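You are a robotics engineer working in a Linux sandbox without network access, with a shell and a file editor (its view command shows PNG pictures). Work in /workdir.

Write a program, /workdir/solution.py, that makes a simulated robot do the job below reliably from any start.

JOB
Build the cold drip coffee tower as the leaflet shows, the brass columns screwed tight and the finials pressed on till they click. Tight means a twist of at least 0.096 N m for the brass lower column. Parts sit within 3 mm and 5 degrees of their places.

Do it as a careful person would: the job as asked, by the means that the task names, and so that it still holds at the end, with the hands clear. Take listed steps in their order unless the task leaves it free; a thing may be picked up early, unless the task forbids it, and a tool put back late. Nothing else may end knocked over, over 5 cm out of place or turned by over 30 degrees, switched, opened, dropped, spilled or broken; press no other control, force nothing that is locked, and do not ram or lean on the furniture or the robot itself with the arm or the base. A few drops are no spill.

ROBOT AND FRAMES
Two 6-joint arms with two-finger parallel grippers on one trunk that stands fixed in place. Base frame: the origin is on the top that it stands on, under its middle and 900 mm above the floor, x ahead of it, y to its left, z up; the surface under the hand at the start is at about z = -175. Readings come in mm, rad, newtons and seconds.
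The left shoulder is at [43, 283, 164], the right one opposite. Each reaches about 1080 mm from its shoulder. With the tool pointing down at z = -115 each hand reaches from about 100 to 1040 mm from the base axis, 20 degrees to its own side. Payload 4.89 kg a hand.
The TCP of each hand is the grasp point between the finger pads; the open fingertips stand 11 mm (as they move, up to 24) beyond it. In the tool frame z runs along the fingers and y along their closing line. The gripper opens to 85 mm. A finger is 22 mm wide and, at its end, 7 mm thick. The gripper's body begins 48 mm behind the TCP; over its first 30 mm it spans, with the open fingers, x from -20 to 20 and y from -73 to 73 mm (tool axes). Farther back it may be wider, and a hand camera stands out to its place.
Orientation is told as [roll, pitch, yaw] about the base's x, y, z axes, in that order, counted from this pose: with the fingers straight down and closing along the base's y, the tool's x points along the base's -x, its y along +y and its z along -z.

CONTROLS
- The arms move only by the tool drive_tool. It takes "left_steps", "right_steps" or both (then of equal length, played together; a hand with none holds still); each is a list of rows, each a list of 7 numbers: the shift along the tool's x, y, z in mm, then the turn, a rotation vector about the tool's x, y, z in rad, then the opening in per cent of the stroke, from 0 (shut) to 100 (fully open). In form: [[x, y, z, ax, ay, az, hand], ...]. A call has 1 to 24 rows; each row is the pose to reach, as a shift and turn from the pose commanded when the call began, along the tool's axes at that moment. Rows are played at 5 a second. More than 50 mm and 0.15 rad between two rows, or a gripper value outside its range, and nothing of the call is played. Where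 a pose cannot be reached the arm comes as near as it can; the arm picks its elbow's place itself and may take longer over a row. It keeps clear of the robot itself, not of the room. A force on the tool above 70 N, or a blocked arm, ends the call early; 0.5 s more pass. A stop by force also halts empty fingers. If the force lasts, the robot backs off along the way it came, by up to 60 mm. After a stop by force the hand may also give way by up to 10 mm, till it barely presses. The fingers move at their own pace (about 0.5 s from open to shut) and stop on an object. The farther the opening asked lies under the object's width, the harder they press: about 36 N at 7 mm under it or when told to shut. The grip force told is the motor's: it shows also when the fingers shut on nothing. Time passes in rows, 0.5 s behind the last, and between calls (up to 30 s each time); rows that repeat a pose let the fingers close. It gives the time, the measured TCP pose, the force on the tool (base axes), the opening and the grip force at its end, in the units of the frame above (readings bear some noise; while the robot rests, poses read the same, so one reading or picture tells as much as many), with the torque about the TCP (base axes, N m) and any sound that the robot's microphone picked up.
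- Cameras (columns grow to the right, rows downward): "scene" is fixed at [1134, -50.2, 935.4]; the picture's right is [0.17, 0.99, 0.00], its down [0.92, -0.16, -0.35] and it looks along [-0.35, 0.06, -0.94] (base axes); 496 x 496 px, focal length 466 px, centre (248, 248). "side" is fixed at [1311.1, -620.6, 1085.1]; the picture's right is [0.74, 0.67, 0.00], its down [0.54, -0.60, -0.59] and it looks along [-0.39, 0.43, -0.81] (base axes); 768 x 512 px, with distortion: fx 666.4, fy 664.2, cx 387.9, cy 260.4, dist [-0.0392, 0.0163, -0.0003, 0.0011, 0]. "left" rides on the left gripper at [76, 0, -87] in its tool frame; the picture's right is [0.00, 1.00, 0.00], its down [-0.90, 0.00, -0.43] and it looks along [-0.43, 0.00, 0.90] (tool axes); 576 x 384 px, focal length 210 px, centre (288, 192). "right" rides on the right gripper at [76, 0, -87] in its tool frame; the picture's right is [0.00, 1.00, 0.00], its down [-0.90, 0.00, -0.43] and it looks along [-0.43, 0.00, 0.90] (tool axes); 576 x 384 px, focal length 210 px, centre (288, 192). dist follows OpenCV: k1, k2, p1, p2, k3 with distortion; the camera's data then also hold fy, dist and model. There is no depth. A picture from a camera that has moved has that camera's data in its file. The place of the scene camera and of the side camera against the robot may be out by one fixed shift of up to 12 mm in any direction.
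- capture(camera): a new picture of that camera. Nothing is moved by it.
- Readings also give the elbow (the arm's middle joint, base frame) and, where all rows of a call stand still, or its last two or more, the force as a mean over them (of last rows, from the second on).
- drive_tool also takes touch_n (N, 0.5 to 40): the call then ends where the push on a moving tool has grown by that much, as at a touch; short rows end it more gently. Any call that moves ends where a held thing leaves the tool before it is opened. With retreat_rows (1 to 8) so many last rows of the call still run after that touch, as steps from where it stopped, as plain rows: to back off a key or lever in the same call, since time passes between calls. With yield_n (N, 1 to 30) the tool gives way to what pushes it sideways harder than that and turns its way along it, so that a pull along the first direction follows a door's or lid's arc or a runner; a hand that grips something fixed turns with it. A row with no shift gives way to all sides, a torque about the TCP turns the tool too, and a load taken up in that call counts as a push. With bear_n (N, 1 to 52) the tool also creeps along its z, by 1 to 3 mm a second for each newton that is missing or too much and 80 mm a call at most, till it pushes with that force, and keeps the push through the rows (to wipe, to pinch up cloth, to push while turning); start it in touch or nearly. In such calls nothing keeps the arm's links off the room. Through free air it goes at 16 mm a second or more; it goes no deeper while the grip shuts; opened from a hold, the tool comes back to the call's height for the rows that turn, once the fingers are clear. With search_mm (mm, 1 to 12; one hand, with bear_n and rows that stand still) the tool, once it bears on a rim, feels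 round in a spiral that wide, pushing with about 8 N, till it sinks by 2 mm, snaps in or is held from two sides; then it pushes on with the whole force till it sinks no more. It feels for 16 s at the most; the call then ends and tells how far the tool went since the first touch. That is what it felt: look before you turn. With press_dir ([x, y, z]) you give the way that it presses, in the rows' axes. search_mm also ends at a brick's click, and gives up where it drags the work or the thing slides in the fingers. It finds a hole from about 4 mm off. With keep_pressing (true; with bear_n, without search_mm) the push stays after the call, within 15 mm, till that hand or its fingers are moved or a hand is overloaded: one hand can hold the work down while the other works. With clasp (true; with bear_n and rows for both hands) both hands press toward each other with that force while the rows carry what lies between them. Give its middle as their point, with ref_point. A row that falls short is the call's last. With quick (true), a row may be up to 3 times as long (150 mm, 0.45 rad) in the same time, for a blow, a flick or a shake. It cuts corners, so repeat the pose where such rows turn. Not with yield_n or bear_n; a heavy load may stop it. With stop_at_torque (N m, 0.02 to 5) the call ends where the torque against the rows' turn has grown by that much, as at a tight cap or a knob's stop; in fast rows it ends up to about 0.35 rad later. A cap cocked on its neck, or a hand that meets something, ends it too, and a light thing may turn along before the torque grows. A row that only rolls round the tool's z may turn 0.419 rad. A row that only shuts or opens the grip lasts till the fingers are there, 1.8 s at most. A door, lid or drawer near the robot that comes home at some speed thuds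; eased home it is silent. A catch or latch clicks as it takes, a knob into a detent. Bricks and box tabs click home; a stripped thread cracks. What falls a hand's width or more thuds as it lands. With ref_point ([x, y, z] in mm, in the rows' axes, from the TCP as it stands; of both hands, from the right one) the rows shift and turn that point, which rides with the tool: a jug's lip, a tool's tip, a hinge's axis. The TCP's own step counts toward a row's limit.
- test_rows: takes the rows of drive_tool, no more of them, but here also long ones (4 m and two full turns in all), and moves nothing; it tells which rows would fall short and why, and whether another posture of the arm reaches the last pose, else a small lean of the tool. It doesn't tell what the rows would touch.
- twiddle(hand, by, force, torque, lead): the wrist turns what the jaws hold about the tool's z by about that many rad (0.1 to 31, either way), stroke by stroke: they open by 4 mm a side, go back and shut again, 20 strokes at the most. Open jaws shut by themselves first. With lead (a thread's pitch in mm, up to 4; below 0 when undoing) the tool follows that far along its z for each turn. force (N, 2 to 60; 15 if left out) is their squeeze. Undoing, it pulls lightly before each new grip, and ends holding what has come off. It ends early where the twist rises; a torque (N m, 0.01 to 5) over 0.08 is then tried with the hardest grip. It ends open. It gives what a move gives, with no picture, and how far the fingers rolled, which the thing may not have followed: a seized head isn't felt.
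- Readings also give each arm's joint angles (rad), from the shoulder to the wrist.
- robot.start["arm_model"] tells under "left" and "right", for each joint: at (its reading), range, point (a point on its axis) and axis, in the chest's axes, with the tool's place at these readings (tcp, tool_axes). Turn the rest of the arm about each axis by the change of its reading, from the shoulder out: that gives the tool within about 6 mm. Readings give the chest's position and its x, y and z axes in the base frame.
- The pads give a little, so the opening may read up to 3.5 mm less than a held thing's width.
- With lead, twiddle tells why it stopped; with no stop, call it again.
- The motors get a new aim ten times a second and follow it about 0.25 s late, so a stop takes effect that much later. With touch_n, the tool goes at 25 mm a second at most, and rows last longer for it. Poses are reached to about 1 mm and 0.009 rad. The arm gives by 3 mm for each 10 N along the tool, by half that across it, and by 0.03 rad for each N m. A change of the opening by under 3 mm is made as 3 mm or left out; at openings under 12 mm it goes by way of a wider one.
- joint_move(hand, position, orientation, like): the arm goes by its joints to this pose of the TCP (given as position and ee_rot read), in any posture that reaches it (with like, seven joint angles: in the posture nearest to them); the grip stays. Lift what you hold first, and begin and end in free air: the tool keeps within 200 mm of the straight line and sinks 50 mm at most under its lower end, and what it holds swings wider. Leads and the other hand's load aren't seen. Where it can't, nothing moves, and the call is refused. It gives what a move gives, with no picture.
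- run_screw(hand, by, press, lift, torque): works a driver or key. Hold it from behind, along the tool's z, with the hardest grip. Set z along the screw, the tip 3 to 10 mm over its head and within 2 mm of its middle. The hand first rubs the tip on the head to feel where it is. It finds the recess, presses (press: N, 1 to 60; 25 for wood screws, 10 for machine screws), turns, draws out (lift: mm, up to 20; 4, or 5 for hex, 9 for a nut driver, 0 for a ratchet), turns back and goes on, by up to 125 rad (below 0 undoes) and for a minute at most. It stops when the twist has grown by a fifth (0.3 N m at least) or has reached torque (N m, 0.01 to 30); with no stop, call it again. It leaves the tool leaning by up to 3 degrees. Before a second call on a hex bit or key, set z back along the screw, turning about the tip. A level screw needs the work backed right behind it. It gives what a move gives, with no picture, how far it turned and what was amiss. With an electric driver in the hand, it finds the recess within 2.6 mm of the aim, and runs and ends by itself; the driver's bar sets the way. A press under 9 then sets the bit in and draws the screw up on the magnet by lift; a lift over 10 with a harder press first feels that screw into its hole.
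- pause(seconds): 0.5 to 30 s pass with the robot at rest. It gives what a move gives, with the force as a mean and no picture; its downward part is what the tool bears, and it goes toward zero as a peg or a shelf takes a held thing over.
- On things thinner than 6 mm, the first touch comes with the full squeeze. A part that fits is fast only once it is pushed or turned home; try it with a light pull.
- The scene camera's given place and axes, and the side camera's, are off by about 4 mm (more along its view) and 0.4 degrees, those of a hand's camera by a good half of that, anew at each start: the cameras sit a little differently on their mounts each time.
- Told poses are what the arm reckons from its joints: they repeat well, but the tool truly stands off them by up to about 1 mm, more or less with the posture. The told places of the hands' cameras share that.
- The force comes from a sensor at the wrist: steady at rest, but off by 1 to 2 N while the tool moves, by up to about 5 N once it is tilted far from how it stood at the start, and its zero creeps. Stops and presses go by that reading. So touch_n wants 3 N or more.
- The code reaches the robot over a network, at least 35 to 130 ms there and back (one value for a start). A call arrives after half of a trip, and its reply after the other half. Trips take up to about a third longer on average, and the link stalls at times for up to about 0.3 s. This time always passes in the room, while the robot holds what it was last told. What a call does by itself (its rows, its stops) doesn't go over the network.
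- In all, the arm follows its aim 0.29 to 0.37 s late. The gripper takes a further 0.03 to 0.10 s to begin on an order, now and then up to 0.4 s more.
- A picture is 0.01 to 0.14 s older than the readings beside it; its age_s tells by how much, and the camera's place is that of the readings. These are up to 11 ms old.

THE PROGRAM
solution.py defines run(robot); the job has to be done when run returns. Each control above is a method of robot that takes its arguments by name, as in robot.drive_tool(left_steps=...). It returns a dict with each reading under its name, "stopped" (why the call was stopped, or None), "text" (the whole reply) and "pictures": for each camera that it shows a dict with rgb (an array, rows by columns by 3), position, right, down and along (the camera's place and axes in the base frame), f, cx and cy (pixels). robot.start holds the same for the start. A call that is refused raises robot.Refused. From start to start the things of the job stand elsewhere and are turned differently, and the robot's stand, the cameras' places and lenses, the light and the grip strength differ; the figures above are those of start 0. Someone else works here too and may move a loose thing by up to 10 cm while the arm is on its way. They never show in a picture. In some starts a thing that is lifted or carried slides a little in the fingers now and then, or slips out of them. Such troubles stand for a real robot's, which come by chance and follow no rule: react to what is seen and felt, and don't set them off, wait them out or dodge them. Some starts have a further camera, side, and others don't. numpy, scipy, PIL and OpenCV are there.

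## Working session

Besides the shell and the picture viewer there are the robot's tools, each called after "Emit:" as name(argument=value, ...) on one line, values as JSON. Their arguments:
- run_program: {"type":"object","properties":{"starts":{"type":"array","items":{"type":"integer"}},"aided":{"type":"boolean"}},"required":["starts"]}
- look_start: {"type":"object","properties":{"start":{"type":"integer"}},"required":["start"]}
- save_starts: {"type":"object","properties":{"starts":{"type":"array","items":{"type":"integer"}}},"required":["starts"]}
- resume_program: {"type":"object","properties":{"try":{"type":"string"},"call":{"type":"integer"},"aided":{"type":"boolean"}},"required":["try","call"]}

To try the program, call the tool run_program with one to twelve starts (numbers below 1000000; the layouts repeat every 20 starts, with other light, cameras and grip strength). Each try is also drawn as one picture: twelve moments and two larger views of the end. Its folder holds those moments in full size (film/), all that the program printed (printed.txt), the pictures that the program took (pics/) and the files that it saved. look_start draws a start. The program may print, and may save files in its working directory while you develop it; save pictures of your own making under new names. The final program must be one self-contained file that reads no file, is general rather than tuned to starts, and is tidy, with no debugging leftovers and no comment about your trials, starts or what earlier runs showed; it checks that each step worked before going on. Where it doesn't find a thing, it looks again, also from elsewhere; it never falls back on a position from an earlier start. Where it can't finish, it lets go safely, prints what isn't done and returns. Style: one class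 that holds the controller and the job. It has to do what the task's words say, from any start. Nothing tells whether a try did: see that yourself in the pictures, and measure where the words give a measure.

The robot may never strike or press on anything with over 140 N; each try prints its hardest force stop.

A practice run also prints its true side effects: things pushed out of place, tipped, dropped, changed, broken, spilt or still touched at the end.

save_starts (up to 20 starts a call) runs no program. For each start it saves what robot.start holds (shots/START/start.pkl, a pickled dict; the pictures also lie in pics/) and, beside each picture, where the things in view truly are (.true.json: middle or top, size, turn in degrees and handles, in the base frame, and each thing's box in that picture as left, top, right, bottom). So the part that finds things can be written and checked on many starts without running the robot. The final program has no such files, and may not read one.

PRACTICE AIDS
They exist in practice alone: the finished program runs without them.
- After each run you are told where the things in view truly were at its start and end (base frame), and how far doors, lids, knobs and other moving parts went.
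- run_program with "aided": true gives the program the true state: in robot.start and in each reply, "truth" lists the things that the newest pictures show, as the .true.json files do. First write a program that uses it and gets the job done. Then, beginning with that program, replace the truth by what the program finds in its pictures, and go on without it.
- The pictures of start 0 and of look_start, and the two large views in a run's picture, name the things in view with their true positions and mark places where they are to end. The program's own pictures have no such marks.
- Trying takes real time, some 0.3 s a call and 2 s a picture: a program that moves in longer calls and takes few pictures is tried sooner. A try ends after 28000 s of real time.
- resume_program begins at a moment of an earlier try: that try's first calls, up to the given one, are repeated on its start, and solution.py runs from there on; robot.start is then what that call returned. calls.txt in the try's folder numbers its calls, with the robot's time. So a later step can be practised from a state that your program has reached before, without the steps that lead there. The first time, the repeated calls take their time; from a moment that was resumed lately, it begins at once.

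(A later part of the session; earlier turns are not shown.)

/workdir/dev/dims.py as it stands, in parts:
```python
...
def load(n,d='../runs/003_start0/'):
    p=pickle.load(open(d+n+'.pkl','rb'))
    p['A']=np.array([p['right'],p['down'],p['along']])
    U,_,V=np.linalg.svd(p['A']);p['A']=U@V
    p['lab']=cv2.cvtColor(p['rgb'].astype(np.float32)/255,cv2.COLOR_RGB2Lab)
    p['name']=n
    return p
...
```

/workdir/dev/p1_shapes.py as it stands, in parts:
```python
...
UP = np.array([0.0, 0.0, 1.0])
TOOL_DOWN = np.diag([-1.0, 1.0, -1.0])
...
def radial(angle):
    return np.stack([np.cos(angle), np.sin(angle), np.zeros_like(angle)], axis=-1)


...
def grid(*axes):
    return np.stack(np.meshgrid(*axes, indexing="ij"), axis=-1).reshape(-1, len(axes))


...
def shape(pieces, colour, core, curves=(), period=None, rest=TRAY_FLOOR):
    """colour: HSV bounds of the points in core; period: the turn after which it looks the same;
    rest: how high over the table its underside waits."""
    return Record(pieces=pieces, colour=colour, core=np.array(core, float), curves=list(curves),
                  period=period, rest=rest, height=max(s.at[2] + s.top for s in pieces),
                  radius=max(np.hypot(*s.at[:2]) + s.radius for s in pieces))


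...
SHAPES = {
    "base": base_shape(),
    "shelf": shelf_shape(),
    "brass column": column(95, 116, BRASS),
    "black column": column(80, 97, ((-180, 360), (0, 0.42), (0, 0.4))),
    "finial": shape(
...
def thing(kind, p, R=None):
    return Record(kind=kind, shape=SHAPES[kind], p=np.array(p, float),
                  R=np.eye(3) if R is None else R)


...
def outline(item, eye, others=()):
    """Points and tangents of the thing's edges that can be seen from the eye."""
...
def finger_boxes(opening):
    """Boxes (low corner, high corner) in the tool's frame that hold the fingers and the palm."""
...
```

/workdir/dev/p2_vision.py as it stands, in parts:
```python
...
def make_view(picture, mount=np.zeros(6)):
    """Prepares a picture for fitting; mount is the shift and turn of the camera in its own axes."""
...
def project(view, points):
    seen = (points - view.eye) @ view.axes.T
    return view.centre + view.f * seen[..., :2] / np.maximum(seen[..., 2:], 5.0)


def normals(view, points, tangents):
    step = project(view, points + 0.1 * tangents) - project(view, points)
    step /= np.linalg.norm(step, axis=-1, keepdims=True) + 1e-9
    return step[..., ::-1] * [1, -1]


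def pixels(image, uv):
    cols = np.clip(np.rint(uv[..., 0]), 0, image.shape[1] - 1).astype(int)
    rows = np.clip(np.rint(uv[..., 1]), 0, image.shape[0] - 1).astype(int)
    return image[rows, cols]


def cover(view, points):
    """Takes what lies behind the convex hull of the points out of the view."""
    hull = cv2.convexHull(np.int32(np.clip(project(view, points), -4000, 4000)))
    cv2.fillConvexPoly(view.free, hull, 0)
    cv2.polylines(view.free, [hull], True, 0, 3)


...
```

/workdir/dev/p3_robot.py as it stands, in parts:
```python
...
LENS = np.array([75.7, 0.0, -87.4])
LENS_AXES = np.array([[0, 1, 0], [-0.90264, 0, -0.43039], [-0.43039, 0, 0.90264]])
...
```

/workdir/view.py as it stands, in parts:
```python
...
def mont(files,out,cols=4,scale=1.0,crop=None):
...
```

```bash
cd /workdir; cat > solution.py <<'EOF'
import numpy as np, time
def run(robot):
    t0=time.time()
    print(robot.start['text'])
    for k in range(14):
        r=robot.drive_tool(right_steps=[[0,0,-2.5,0,0,0,0]]*3)
        print(r['t'],r['right_position'],r['right_wrist_force'],r.get('right_mean force'),r['right_gripper_width'],r['stopped'],round(time.time()-t0,1))
    r=robot.capture(camera='right')
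    r=robot.capture(camera='side')
EOF
```

```text
(no output)
```

Emit:
resume_program(try="006_start0", call=30, aided=true)

```text
start 0: the program ran to its end; ended at 71 s after 16 calls; force stops 0; side effects: ct lower2 is still touched; picture: runs/007_start0/film.png
truly, at the start (base frame, mm): coffee tower base middle [669.0, -48.0, -159.0], turned -40.0 degrees; small coffee carafe middle [641.0, 337.0, -138.0], turned 87.0 degrees; carafe funnel middle [732.0, -371.0, -161.0], turned -78.0 degrees; black upper column middle [675.0, -425.0, -122.0], turned 90.0 degrees; black upper column middle [675.0, -340.0, -122.0], turned 90.0 degrees; black upper column middle [675.0, -255.0, -122.0], turned 90.0 degrees; walnut tower shelf middle [647.0, 197.0, -155.0], turned 87.0 degrees; walnut tower shelf middle [798.0, 298.0, -155.0], turned 87.0 degrees; amber grounds cup middle [716.0, 333.0, -141.0], turned 87.0 degrees; white filter disc middle [820.0, -425.0, -155.0], turned 90.0 degrees; steel drip spreader middle [820.0, -340.0, -159.0], turned 90.0 degrees; blue water chamber middle [775.0, 159.0, -136.0], turned 87.0 degrees; red drip valve middle [848.0, 155.0, -149.0], turned 87.0 degrees; walnut chamber lid middle [820.0, -255.0, -158.0], turned 90.0 degrees; brass lower column middle [605.0, -425.0, -113.0], turned 90.0 degrees; brass lower column middle [605.0, -340.0, -113.0], turned 90.0 degrees
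truly, at the end (base frame, mm): coffee tower base middle [669.0, -48.0, -159.0], turned -40.0 degrees; small coffee carafe middle [641.0, 337.0, -138.0], turned 87.0 degrees; carafe funnel middle [732.0, -371.0, -161.0], turned -78.0 degrees; black upper column middle [675.0, -425.0, -122.0], turned 90.0 degrees; black upper column middle [675.0, -340.0, -122.0], turned 90.0 degrees; black upper column middle [675.0, -255.0, -122.0], turned 90.0 degrees; walnut tower shelf middle [647.0, 197.0, -155.0], turned 87.0 degrees; walnut tower shelf middle [798.0, 298.0, -155.0], turned 87.0 degrees; amber grounds cup middle [716.0, 333.0, -141.0], turned 87.0 degrees; white filter disc middle [820.0, -425.0, -155.0], turned 90.0 degrees; steel drip spreader middle [820.0, -340.0, -159.0], turned 90.0 degrees; blue water chamber middle [775.0, 159.0, -136.0], turned 87.0 degrees; red drip valve middle [848.0, 155.0, -149.0], turned 87.0 degrees; walnut chamber lid middle [820.0, -255.0, -158.0], turned 90.0 degrees; brass lower column middle [605.0, -425.0, -113.0], turned 90.0 degrees; brass lower column middle [605.0, -340.0, -113.0], turned 90.0 degrees
t: 52.1
left_position: [660.5, 429.3, 119.9]
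left_ee_rot: [-0.003, 0.0, 0.004]
left_wrist_force: [0.9, -0.3, 0.5]
left_mean force: [0.75, -0.39, 0.43]
left_ft_torque: [0.05, 0.11, -0.01]
left_gripper_width: 85.1
left_gripper_force: 0.0
left_joint angles: [-0.241, 0.356, 0.0, 1.751, 2.107, 1.567, -0.237]
left_elbow: [205.9, 449.0, 562.1]
right_position: [604.8, -254.4, -84.7]
right_ee_rot: [0.0, -0.003, -0.002]
right_wrist_force: [0.6, -0.1, 0.3]
right_mean force: [0.56, -0.08, 0.35]
right_ft_torque: [0.0, 0.05, 0.01]
right_gripper_width: 17.9
right_gripper_force: 35.3
right_joint angles: [0.058, 0.661, 0.0, 1.969, 2.635, 1.573, 0.059]
right_elbow: [320.1, -398.1, 499.0]
right joints allow a turn about the tool's z of: [2.967, -2.967]
chest position: [0.1, -0.0, 164.1]
chest axes: [[1.0, 0.0, 0.0], [0.0, 1.0, 0.0], [0.0, 0.0, 1.0]]
53.5 [604.7, -254.6, -82.8] [-0.1, 0.2, -0.6] [0.04, 0.13, -0.64] 17.9 None 2.6
54.8 [604.9, -254.6, -80.1] [0.0, 0.2, -0.8] [0.12, 0.26, -0.4] 17.9 None 4.6
56.1 [604.8, -254.6, -77.0] [0.2, 0.2, -0.1] [0.2, 0.35, -0.28] 17.9 None 7.8
57.5 [604.9, -254.6, -75.2] [-0.1, 0.5, -1.3] [0.13, 0.41, -1.06] 17.9 None 10.4
58.9 [604.7, -254.7, -72.5] [0.4, -0.1, -1.3] [0.12, 0.11, -1.24] 17.9 None 12.9
60.2 [604.9, -254.4, -70.1] [0.5, 0.3, -0.8] [0.6, 0.13, -0.78] 17.9 None 14.8
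61.5 [604.7, -254.5, -67.2] [0.3, 0.2, -0.7] [0.35, 0.28, -0.92] 17.9 None 16.9
62.9 [604.8, -254.5, -65.0] [0.2, 0.2, -1.4] [0.45, 0.2, -1.25] 17.9 None 18.9
64.2 [604.8, -254.6, -62.3] [-0.2, 0.4, -0.7] [-0.21, 0.36, -0.99] 17.9 None 21.4
65.6 [604.9, -254.7, -59.7] [-0.2, 0.3, -1.1] [-0.04, 0.1, -1.31] 17.9 None 23.6
66.9 [605.1, -254.4, -57.4] [0.4, 0.4, -1.5] [0.28, 0.27, -1.47] 17.9 None 25.8
68.3 [604.9, -254.7, -55.3] [0.2, 0.3, -1.4] [0.27, 0.34, -1.3] 17.9 None 27.8
69.6 [604.8, -254.8, -52.2] [0.6, 0.1, -1.3] [0.25, 0.23, -1.19] 17.9 None 30.1
71.0 [605.0, -254.6, -50.1] [0.6, 0.6, -0.9] [0.64, 0.58, -0.75] 17.9 None 32.2
```

```bash
cd /workdir; python3 -c "
import pickle,numpy as np
st,log=pickle.load(open('runs/006_start0/log.pkl','rb'))
for n,name,kw,r in log:
    if n in (160,224,225,226,227,237,238,239):
        print('=====',n,name,[k for k in r if not k.startswith(('left','right','chest'))], r.get('heard'))
        print(r['right_position'],r['right_ee_rot'],r['right_wrist_force'],r['right_ft_torque'],r['right_gripper_width'])
"
cat > solution.py <<'EOF'
import numpy as np, time
def run(robot):
    r=robot.drive_tool(right_steps=[[0,0,0,0,0,0,0]])
    def show(tag,r):
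        tz=[r['right_ft_torque'][2]]+[robot.pause(seconds=0.5)['right_ft_torque'][2] for _ in range(2)]
        print(tag,r['t'],r['right_position'],r['right_ee_rot'],r['right_wrist_force'],tz,r['right_gripper_width'],r['stopped'],r.get('heard'))
    show('grip',r)
    robot.capture(camera='right')
    for k in range(14):
        r=robot.drive_tool(right_steps=[[0,0,0,0,0,0.015,0],[0,0,0,0,0,0.03,0],[0,0,0,0,0,0.03,0]])
        show(k,r)
        if k in (4,9,13):
            p=robot.capture(camera='right')
            print([ (t.get('name'),t.get('middle'),t.get('turn')) if isinstance(t,dict) else t for t in p['truth']][:3])
EOF
```

```text
===== 160 drive_tool ['stopped', 'text', 't', 'heard', 'truth', 'pictures'] thud
[708.7, -1.8, -2.5] [0.002, -0.005, 0.44] [0.2, 0.1, 0.1] [-0.03, 0.02, -0.01] 27.7
===== 224 drive_tool ['stopped', 'text', 't', 'stopped in row 7 (right hand)', 'truth', 'pictures'] None
[610.9, -40.7, 70.6] [-0.002, 0.002, 0.353] [0.3, 0.2, 0.8] [-0.04, 0.04, 0.01] 18.6
===== 225 drive_tool ['stopped', 'text', 't', 'truth', 'pictures'] None
[614.9, -38.5, 67.9] [0.014, -0.029, 0.352] [-1.3, 1.4, 41.4] [0.59, -0.31, -0.04] 18.6
===== 226 drive_tool ['stopped', 'text', 't', 'truth', 'pictures'] None
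[615.1, -38.7, 67.8] [0.014, -0.029, 0.352] [-0.7, 0.4, 41.5] [0.63, -0.27, -0.04] 18.6
===== 227 drive_tool ['stopped', 'text', 't', 'heard', 'truth', 'pictures'] thud
[614.2, -40.0, 68.9] [0.014, -0.028, 0.352] [-0.3, -0.1, 0.2] [0.01, -0.03, -0.01] 28.9
===== 237 drive_tool ['stopped', 'text', 't', 'stopped in row 8 (right hand)', 'truth', 'pictures'] None
[690.1, -105.9, 69.7] [0.002, 0.0, -0.002] [-0.7, -0.7, 1.4] [0.02, -0.01, 0.0] 18.6
===== 238 drive_tool ['stopped', 'text', 't', 'truth', 'pictures'] None
[694.4, -103.8, 67.8] [0.021, -0.028, -0.002] [0.9, 0.4, 41.3] [0.38, -0.26, -0.02] 18.6
===== 239 drive_tool ['stopped', 'text', 't', 'truth', 'pictures'] None
[694.5, -103.7, 67.8] [0.023, -0.03, -0.002] [0.9, 0.5, 41.1] [0.41, -0.3, -0.03] 18.6
```

Emit:
resume_program(try="006_start0", call=49, aided=true)

```text
start 0: the program ran to its end; ended at 158 s after 49 calls; force stops 0; side effects: none; picture: runs/008_start0/film.png
truly, at the start (base frame, mm): coffee tower base middle [669.0, -48.0, -159.0], turned -40.0 degrees; small coffee carafe middle [641.0, 337.0, -138.0], turned 87.0 degrees; carafe funnel middle [732.0, -371.0, -161.0], turned -78.0 degrees; black upper column middle [675.0, -425.0, -122.0], turned 90.0 degrees; black upper column middle [675.0, -340.0, -122.0], turned 90.0 degrees; black upper column middle [675.0, -255.0, -122.0], turned 90.0 degrees; walnut tower shelf middle [647.0, 197.0, -155.0], turned 87.0 degrees; walnut tower shelf middle [798.0, 298.0, -155.0], turned 87.0 degrees; amber grounds cup middle [716.0, 333.0, -141.0], turned 87.0 degrees; white filter disc middle [820.0, -425.0, -155.0], turned 90.0 degrees; steel drip spreader middle [820.0, -340.0, -159.0], turned 90.0 degrees; blue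 water chamber middle [775.0, 159.0, -136.0], turned 87.0 degrees; red drip valve middle [848.0, 155.0, -149.0], turned 87.0 degrees; walnut chamber lid middle [820.0, -255.0, -158.0], turned 90.0 degrees; brass lower column middle [605.0, -425.0, -113.0], turned 90.0 degrees; brass lower column middle [605.0, -340.0, -113.0], turned 90.0 degrees
truly, at the end (base frame, mm): coffee tower base middle [669.0, -48.0, -159.0], turned -40.0 degrees; small coffee carafe middle [641.0, 337.0, -138.0], turned 87.0 degrees; carafe funnel middle [732.0, -371.0, -161.0], turned -78.0 degrees; black upper column middle [675.0, -425.0, -122.0], turned 90.0 degrees; black upper column middle [675.0, -340.0, -122.0], turned 90.0 degrees; black upper column middle [675.0, -255.0, -122.0], turned 90.0 degrees; walnut tower shelf middle [644.0, 202.0, -155.0], turned 82.0 degrees; walnut tower shelf middle [798.0, 298.0, -155.0], turned 87.0 degrees; amber grounds cup middle [716.0, 333.0, -141.0], turned 87.0 degrees; white filter disc middle [820.0, -425.0, -155.0], turned 90.0 degrees; steel drip spreader middle [820.0, -340.0, -159.0], turned 90.0 degrees; blue water chamber middle [803.0, 201.0, -136.0], turned 80.0 degrees; red drip valve middle [848.0, 155.0, -149.0], turned 87.0 degrees; walnut chamber lid middle [820.0, -255.0, -158.0], turned 90.0 degrees; brass lower column middle [605.0, -425.0, -113.0], turned 90.0 degrees; brass lower column middle [605.0, -340.0, -113.0], turned 90.0 degrees
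grip 105.5 [781.7, 157.7, -95.5] [-0.007, -0.021, 1.047] [0.2, 0.2, 0.9] [0.01, 0.02, 0.02] 0.0 None None
0 109.2 [781.7, 157.7, -95.5] [-0.007, -0.021, 1.018] [0.6, -0.1, 0.2] [0.0, 0.01, 0.01] 0.0 None None
1 112.7 [781.6, 157.7, -95.6] [-0.007, -0.019, 0.986] [0.1, 0.0, 0.5] [0.02, 0.02, 0.01] 0.0 None None
2 116.3 [781.6, 157.7, -95.6] [-0.007, -0.019, 0.958] [0.2, 0.7, 0.6] [0.0, 0.0, 0.01] 0.0 None None
3 119.8 [781.6, 157.7, -95.7] [-0.007, -0.019, 0.927] [0.2, 0.0, -0.1] [0.02, 0.02, 0.01] 0.0 None None
4 123.4 [781.6, 157.6, -95.7] [-0.007, -0.019, 0.9] [0.1, 0.2, 0.8] [0.01, 0.02, 0.01] 0.0 None None
[('coffee tower base', None, None), ('small coffee carafe', None, None), ('carafe funnel', None, None)]
5 127.1 [781.6, 157.7, -95.8] [-0.007, -0.019, 0.862] [0.1, 0.4, 0.4] [0.02, 0.02, 0.02] 0.0 None None
6 130.6 [781.6, 157.6, -95.8] [-0.007, -0.019, 0.836] [-0.3, 0.4, 0.6] [0.02, 0.01, 0.01] 0.0 None None
7 134.2 [781.7, 157.7, -95.0] [-0.007, -0.021, 0.81] [0.0, -0.5, 0.0] [0.01, 0.01, 0.01] 0.0 None None
8 137.9 [782.0, 157.7, -95.2] [0.0, -0.017, 0.775] [-0.2, -0.2, 0.2] [0.0, 0.0, 0.0] 0.0 None None
9 141.4 [781.9, 157.8, -95.1] [0.0, -0.017, 0.747] [0.3, 0.2, -0.2] [0.0, 0.01, 0.01] 0.0 None None
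[('coffee tower base', None, None), ('small coffee carafe', None, None), ('carafe funnel', None, None)]
10 145.1 [781.9, 157.8, -95.2] [0.0, -0.017, 0.719] [0.0, -0.2, 0.2] [0.0, 0.0, 0.0] 0.0 None None
11 148.7 [781.9, 157.8, -95.3] [0.0, -0.017, 0.684] [-0.2, -0.2, 0.5] [0.0, 0.0, 0.0] 0.0 None None
12 152.3 [781.9, 157.8, -95.4] [0.0, -0.017, 0.658] [0.1, -0.3, 0.1] [0.01, 0.0, 0.01] 0.0 None None
13 155.8 [781.9, 157.8, -95.4] [0.0, -0.017, 0.623] [-0.1, 0.0, -0.2] [0.0, 0.0, 0.0] 0.0 None None
[('coffee tower base', None, None), ('small coffee carafe', None, None), ('carafe funnel', None, None)]
```

View /workdir/runs/008_start0/film.png

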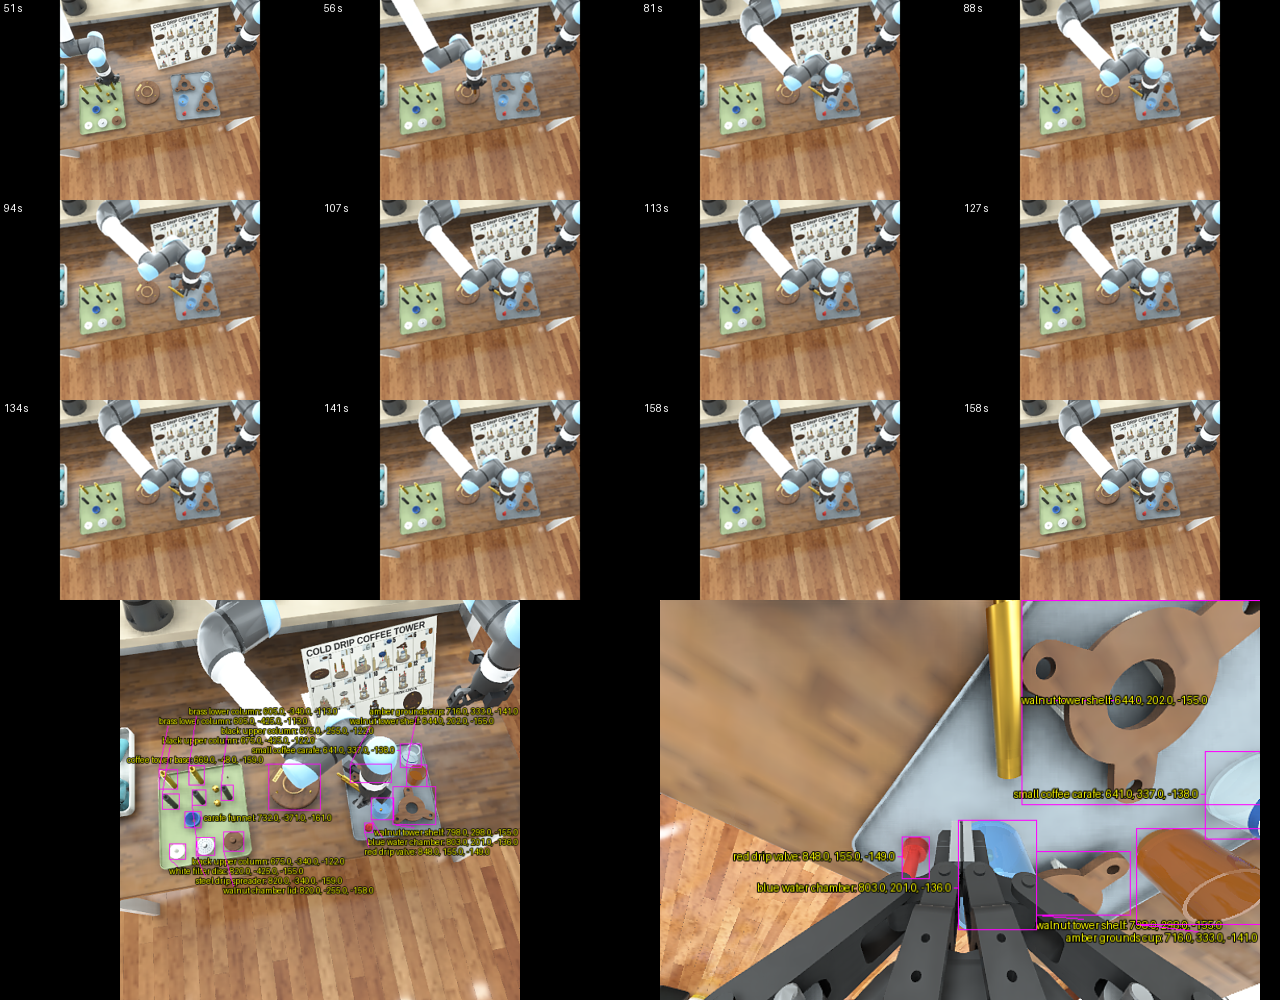

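```bash
cd /workdir; ls runs/008_start0 runs/008_start0/pics runs/008_start0/film; head -60 runs/008_start0/calls.txt | tail -35
```

```text
runs/008_start0:
calls.txt
film
film.png
pics
printed.txt
solution.py

runs/008_start0/film:
00_51s.png
01_56s.png
02_81s.png
03_88s.png
04_94s.png
05_107s.png
06_113s.png
07_127s.png
08_134s.png
09_141s.png
10_158s.png
11_158s.png

runs/008_start0/pics:
070_right.json
070_right.png
088_right.json
088_right.png
107_right.json
107_right.png
122_right.json
122_right.png
26 46.3 s drive_tool
27 46.4 s capture
28 47.6 s drive_tool
29 51.0 s drive_tool
30 52.1 s drive_tool
31 56.3 s drive_tool
32 56.4 s capture
33 58.7 s drive_tool
34 61.7 s drive_tool
35 81.4 s twiddle
36 82.5 s drive_tool
37 84.6 s drive_tool
38 86.2 s drive_tool
39 86.3 s capture
40 87.6 s drive_tool
41 90.9 s drive_tool
42 92.2 s drive_tool
43 93.8 s drive_tool
44 93.9 s capture
45 95.7 s drive_tool
46 98.7 s drive_tool
47 100.9 s twiddle
48 103.2 s twiddle
49 104.3 s drive_tool
50 105.5 s drive_tool
51 106.6 s pause
52 107.7 s pause
53 107.8 s capture
54 109.2 s drive_tool
55 110.3 s pause
56 111.4 s pause
57 112.7 s drive_tool
58 113.8 s pause
59 114.9 s pause
60 116.3 s drive_tool
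```

```bash
cd /workdir; cat view.py; cat > dev/off.py <<'EOF'
"""offline helpers"""
import pickle, numpy as np, cv2, sys
sys.path.insert(0,'/workdir')
src=''.join(open('/workdir/dev/'+f).read() for f in ('p1_shapes.py','p2_vision.py','p3_robot.py'))
exec(src)
from view import mont
def load(run):
    st,log=pickle.load(open(f'/workdir/runs/{run}/log.pkl','rb'))
    return st,{n:(name,kw,r) for n,name,kw,r in log}
def getview(L,n,mount):
    hand=L[n][1]['camera']; pic=L[n][2]['pictures'][hand]
    v=make_view(pic,mount); v.R=v.told_axes.T@LENS_AXES; v.p=v.told_eye-v.R@LENS; v.rgb=pic['rgb']
    m=n
    while hand+'_gripper_width' not in L[m][2]: m-=1
    for low,high in finger_boxes(L[m][2][hand+'_gripper_width']): cover(v,grid(*zip(low,high))@v.R.T+v.p)
    return v
def overlay(v,items,others=(),s=5,half=(75,60),centre=None,cols=((0,255,0),(255,0,255),(0,255,255),(255,0,0))):
    im=cv2.resize(v.rgb,None,fx=s,fy=s,interpolation=cv2.INTER_CUBIC)
    for k,it in enumerate(items):
        P,T=outline(it,v.eye,[o for o in others if o is not it]); uv=project(v,P); fr=pixels(v.free,uv)>0
        for (a,b),f in zip(uv,fr):
            if f: cv2.circle(im,(int((a+.5)*s),int((b+.5)*s)),1,cols[k%len(cols)],-1)
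    c=project(v,items[0].p+items[0].R@(items[0].shape.height/2*UP)) if centre is None else centre
    x0=int(np.clip(c[0]-half[0],0,576-2*half[0]))*s; y0=int(np.clip(c[1]-half[1],0,384-2*half[1]))*s
    return im[y0:y0+2*half[1]*s,x0:x0+2*half[0]*s]
EOF
cat > dev/t_held.py <<'EOF'
exec(open('/workdir/dev/off.py').read())
st,L=load('006_start0'); S=pickle.load(open('/workdir/runs/006_start0/state64.pkl','rb'))
caps=[n for n in L if L[n][0]=='capture']
print(caps); print(L[caps[12]][2]['truth'][:2])
H={'carafe':(73,77.2),'funnel':(87,32.5),'cup':(114,57.2),'chamber':(249,67.1)}
ims=[]
for kind,(n,z) in H.items():
    n=min(caps,key=lambda c:abs(c-n)); hand=L[n][1]['camera']
    v=getview(L,n,S['mount'][hand])
    it=thing(kind,v.p+v.R@[0,0,z],v.R@TOOL_DOWN)
    ims.append(overlay(v,[it],s=5,half=(70,65)))
mont(ims,'/workdir/v/h.png',2)
EOF
python3 dev/t_held.py
```

```text
import sys,cv2,numpy as np
def mont(files,out,cols=4,scale=1.0,crop=None):
    ims=[]
    for f in files:
        im=cv2.imread(f) if isinstance(f,str) else f
        if im is None: im=np.zeros_like(ims[0]) if ims else np.zeros((100,100,3),np.uint8)
        else:
            if crop: im=im[crop[1]:crop[3],crop[0]:crop[2]]
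            im=cv2.resize(im,None,fx=scale,fy=scale,interpolation=cv2.INTER_CUBIC if scale>1 else cv2.INTER_AREA)
            if isinstance(f,str): cv2.putText(im,f[-28:],(2,12),cv2.FONT_HERSHEY_SIMPLEX,0.4,(0,255,255),1)
        ims.append(im)
    h=max(i.shape[0] for i in ims);w=max(i.shape[1] for i in ims)
    rows=(len(ims)+cols-1)//cols
    M=np.zeros((rows*h,cols*w,3),np.uint8)
    for k,i in enumerate(ims): M[k//cols*h:k//cols*h+i.shape[0],k%cols*w:k%cols*w+i.shape[1]]=i
    cv2.imwrite(out,M)
[3, 5, 7, 9, 11, 14, 16, 18, 20, 22, 25, 27, 32, 39, 44, 52, 57, 66, 68, 73, 82, 87, 96, 101, 109, 114, 123, 128, 137, 142, 150, 155, 163, 168, 176, 181, 190, 195, 204, 209, 217, 222, 230, 235, 244, 249, 257, 262, 272, 277]
[{'name': 'coffee tower base', 'centre': [669.0, -48.0, -159.0], 'size': [164.0, 164.0, 32.0], 'yaw': -40.0, 'tilt': 0, 'foot_top_z': [-175.0, -143.0]}, {'name': 'small coffee carafe', 'centre': [641.0, 337.0, -138.0], 'size': [59.0, 59.0, 65.0], 'yaw': 87.0, 'tilt': 0, 'foot_top_z': [-171.0, -106.0]}]
```

View /workdir/v/h.png

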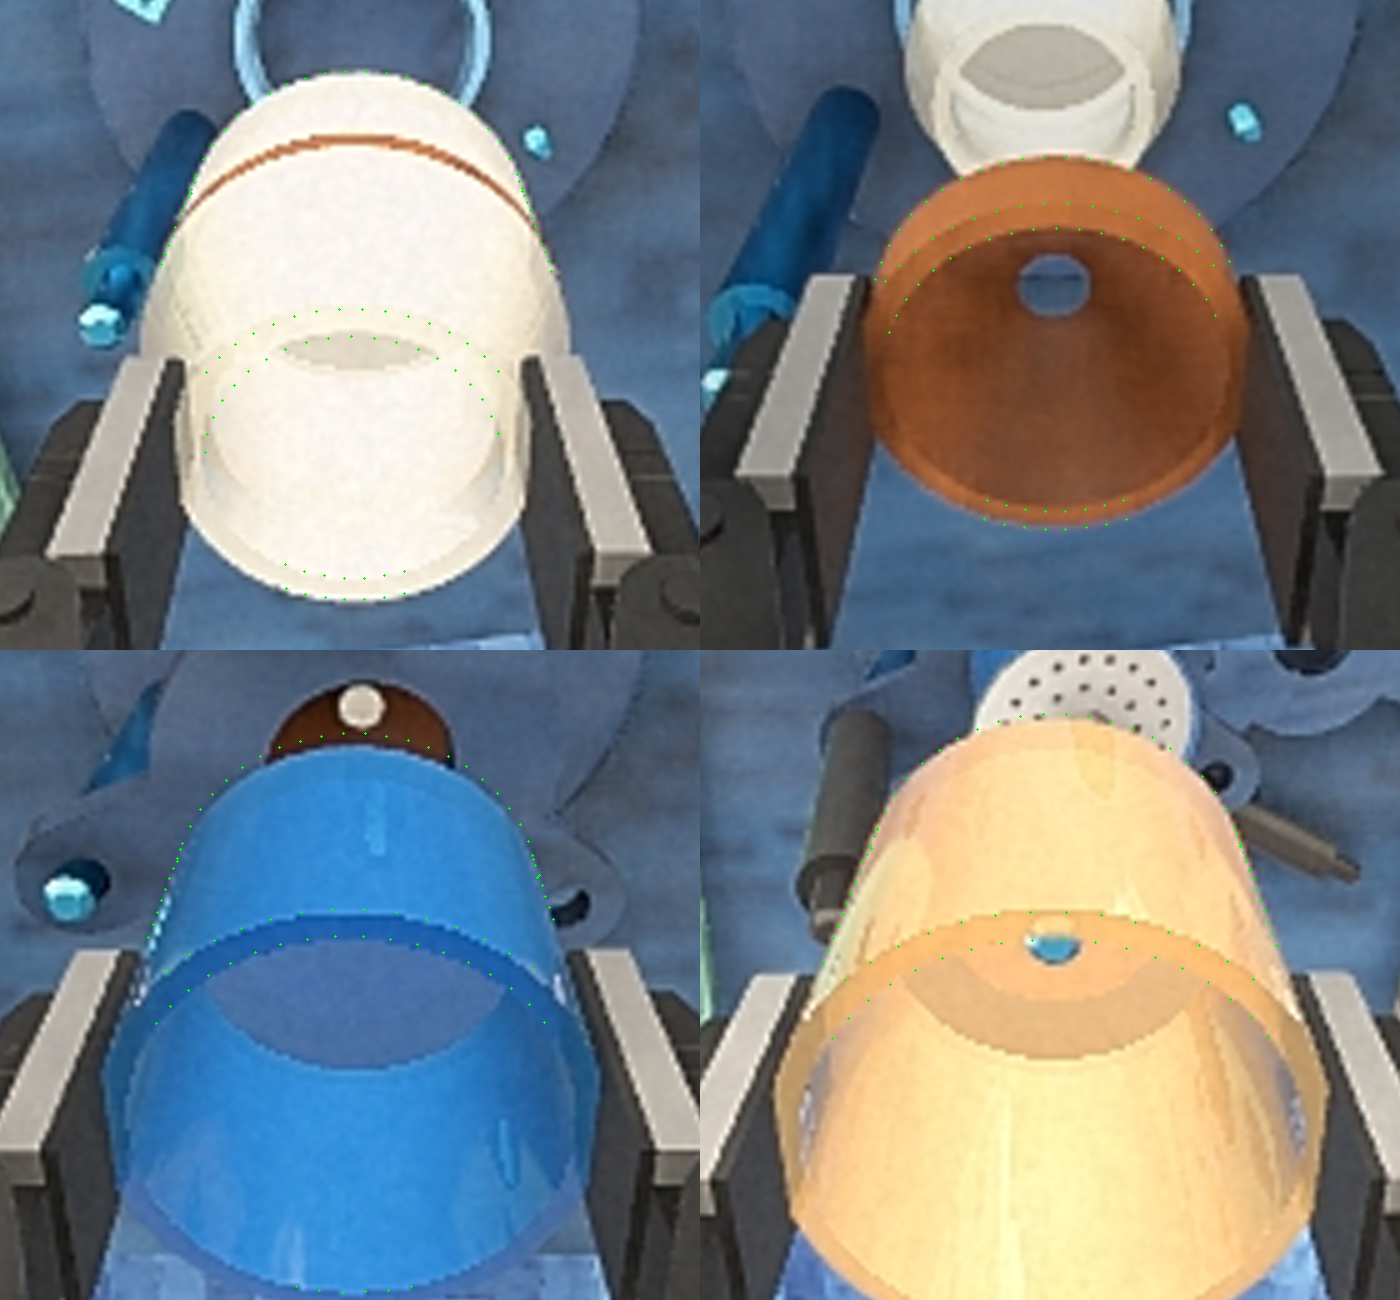

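```bash
cd /workdir; sed -i 's/im=cv2.resize(v.rgb,None/im=cv2.resize(v.rgb[...,::-1].copy(),None/' dev/off.py; cat > dev/t_held.py <<'EOF'
exec(open('/workdir/dev/off.py').read())
st,L=load('006_start0'); S=pickle.load(open('/workdir/runs/006_start0/state64.pkl','rb'))
def ringscan(v,c,R,rs,zs,a0,a1):
    out=[]
    for r in rs:
      for z in zs:
        a=np.linspace(a0,a1,30); P=c+(r*radial(a)+z*UP)@R.T; T=radial(a+np.pi/2)@R.T
        uv=project(v,P); n=normals(v,P,T)
        f=lambda d: cv2.remap(v.lab,(uv+d*n)[None].astype(np.float32),None,cv2.INTER_CUBIC)[0]
        out.append((np.linalg.norm(f(.5)-f(-.5),axis=1).mean(),r,z))
    return [tuple(np.round(o,2)) for o in sorted(out)[::-1][:3]]
for kind,n,z in (('cup',114,57.2),('chamber',249,67.1),('carafe',73,77.2),('funnel',87,32.5)):
    v=getview(L,n,S['mount'][L[n][1]['camera']]); c=v.p+v.R@[0,0,z]; R=v.R@TOOL_DOWN
    near=(np.pi-1.1,np.pi+1.1); far=(-0.7,0.7); h=SHAPES[kind].height
    print(kind)
    if kind in('cup','chamber'):
        print(' shoulder r @10',ringscan(v,c,R,np.arange(23,31,.1),[10],*near))
        print(' shoulder r,z',ringscan(v,c,R,np.arange(23,31,.25),np.arange(4,16,.5),np.pi-1.3,np.pi+1.3))
        print(' rim out',ringscan(v,c,R,np.arange(-1,1,.1)+SHAPES[kind].radius,[h],*near))
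        print(' rim in',ringscan(v,c,R,np.arange(-4,-2,.1)+SHAPES[kind].radius,[h],*near))
        print(' floor',ringscan(v,c,R,np.arange(21,28,.25),np.arange(6,20,.5),-0.9,0.9))
    if kind=='carafe':
        print(' line',ringscan(v,c,R,[29.6],np.arange(10,35,.25),*near))
        print(' foot',ringscan(v,c,R,np.arange(27,31,.1),[0],*near))
    if kind=='funnel':
        print(' hole',ringscan(v,c,R,np.arange(3,7,.25),np.arange(0,9,.5),0,6.28))
EOF
python3 dev/t_held.py
```

```text
cup
 shoulder r @10 [(np.float64(27.85), np.float64(25.4), np.float64(10.0)), (np.float64(27.52), np.float64(25.3), np.float64(10.0)), (np.float64(27.45), np.float64(25.5), np.float64(10.0))]
 shoulder r,z [(np.float64(26.38), np.float64(26.5), np.float64(13.0)), (np.float64(26.26), np.float64(26.25), np.float64(12.5)), (np.float64(26.23), np.float64(26.75), np.float64(14.0))]
 rim out [(np.float64(16.64), np.float64(26.6), np.float64(59.0)), (np.float64(16.04), np.float64(26.7), np.float64(59.0)), (np.float64(15.53), np.float64(26.5), np.float64(59.0))]
 rim in [(np.float64(7.53), np.float64(23.6), np.float64(59.0)), (np.float64(7.44), np.float64(23.7), np.float64(59.0)), (np.float64(7.23), np.float64(23.5), np.float64(59.0))]
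 floor [(np.float64(13.66), np.float64(23.0), np.float64(19.5)), (np.float64(13.61), np.float64(23.75), np.float64(18.5)), (np.float64(13.51), np.float64(23.5), np.float64(19.0))]
chamber
 shoulder r @10 [(np.float64(24.4), np.float64(29.4), np.float64(10.0)), (np.float64(24.29), np.float64(29.3), np.float64(10.0)), (np.float64(23.77), np.float64(29.5), np.float64(10.0))]
 shoulder r,z [(np.float64(27.73), np.float64(29.75), np.float64(12.5)), (np.float64(27.73), np.float64(29.75), np.float64(13.0)), (np.float64(27.24), np.float64(29.75), np.float64(12.0))]
 rim out [(np.float64(18.02), np.float64(29.8), np.float64(70.0)), (np.float64(17.68), np.float64(29.7), np.float64(70.0)), (np.float64(16.42), np.float64(29.9), np.float64(70.0))]
 rim in [(np.float64(6.99), np.float64(26.6), np.float64(70.0)), (np.float64(6.9), np.float64(26.7), np.float64(70.0)), (np.float64(6.67), np.float64(26.5), np.float64(70.0))]
 floor [(np.float64(16.56), np.float64(26.5), np.float64(17.0)), (np.float64(16.4), np.float64(24.75), np.float64(19.5)), (np.float64(16.37), np.float64(25.5), np.float64(18.5))]
carafe
 line [(np.float64(39.77), np.float64(29.6), np.float64(31.0)), (np.float64(39.73), np.float64(29.6), np.float64(30.75)), (np.float64(38.7), np.float64(29.6), np.float64(31.25))]
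 foot [(np.float64(40.38), np.float64(29.4), np.float64(0.0)), (np.float64(39.47), np.float64(29.5), np.float64(0.0)), (np.float64(39.37), np.float64(29.3), np.float64(0.0))]
funnel
 hole [(np.float64(17.83), np.float64(5.0), np.float64(0.0)), (np.float64(17.41), np.float64(4.75), np.float64(0.0)), (np.float64(16.68), np.float64(5.25), np.float64(0.0))]
```

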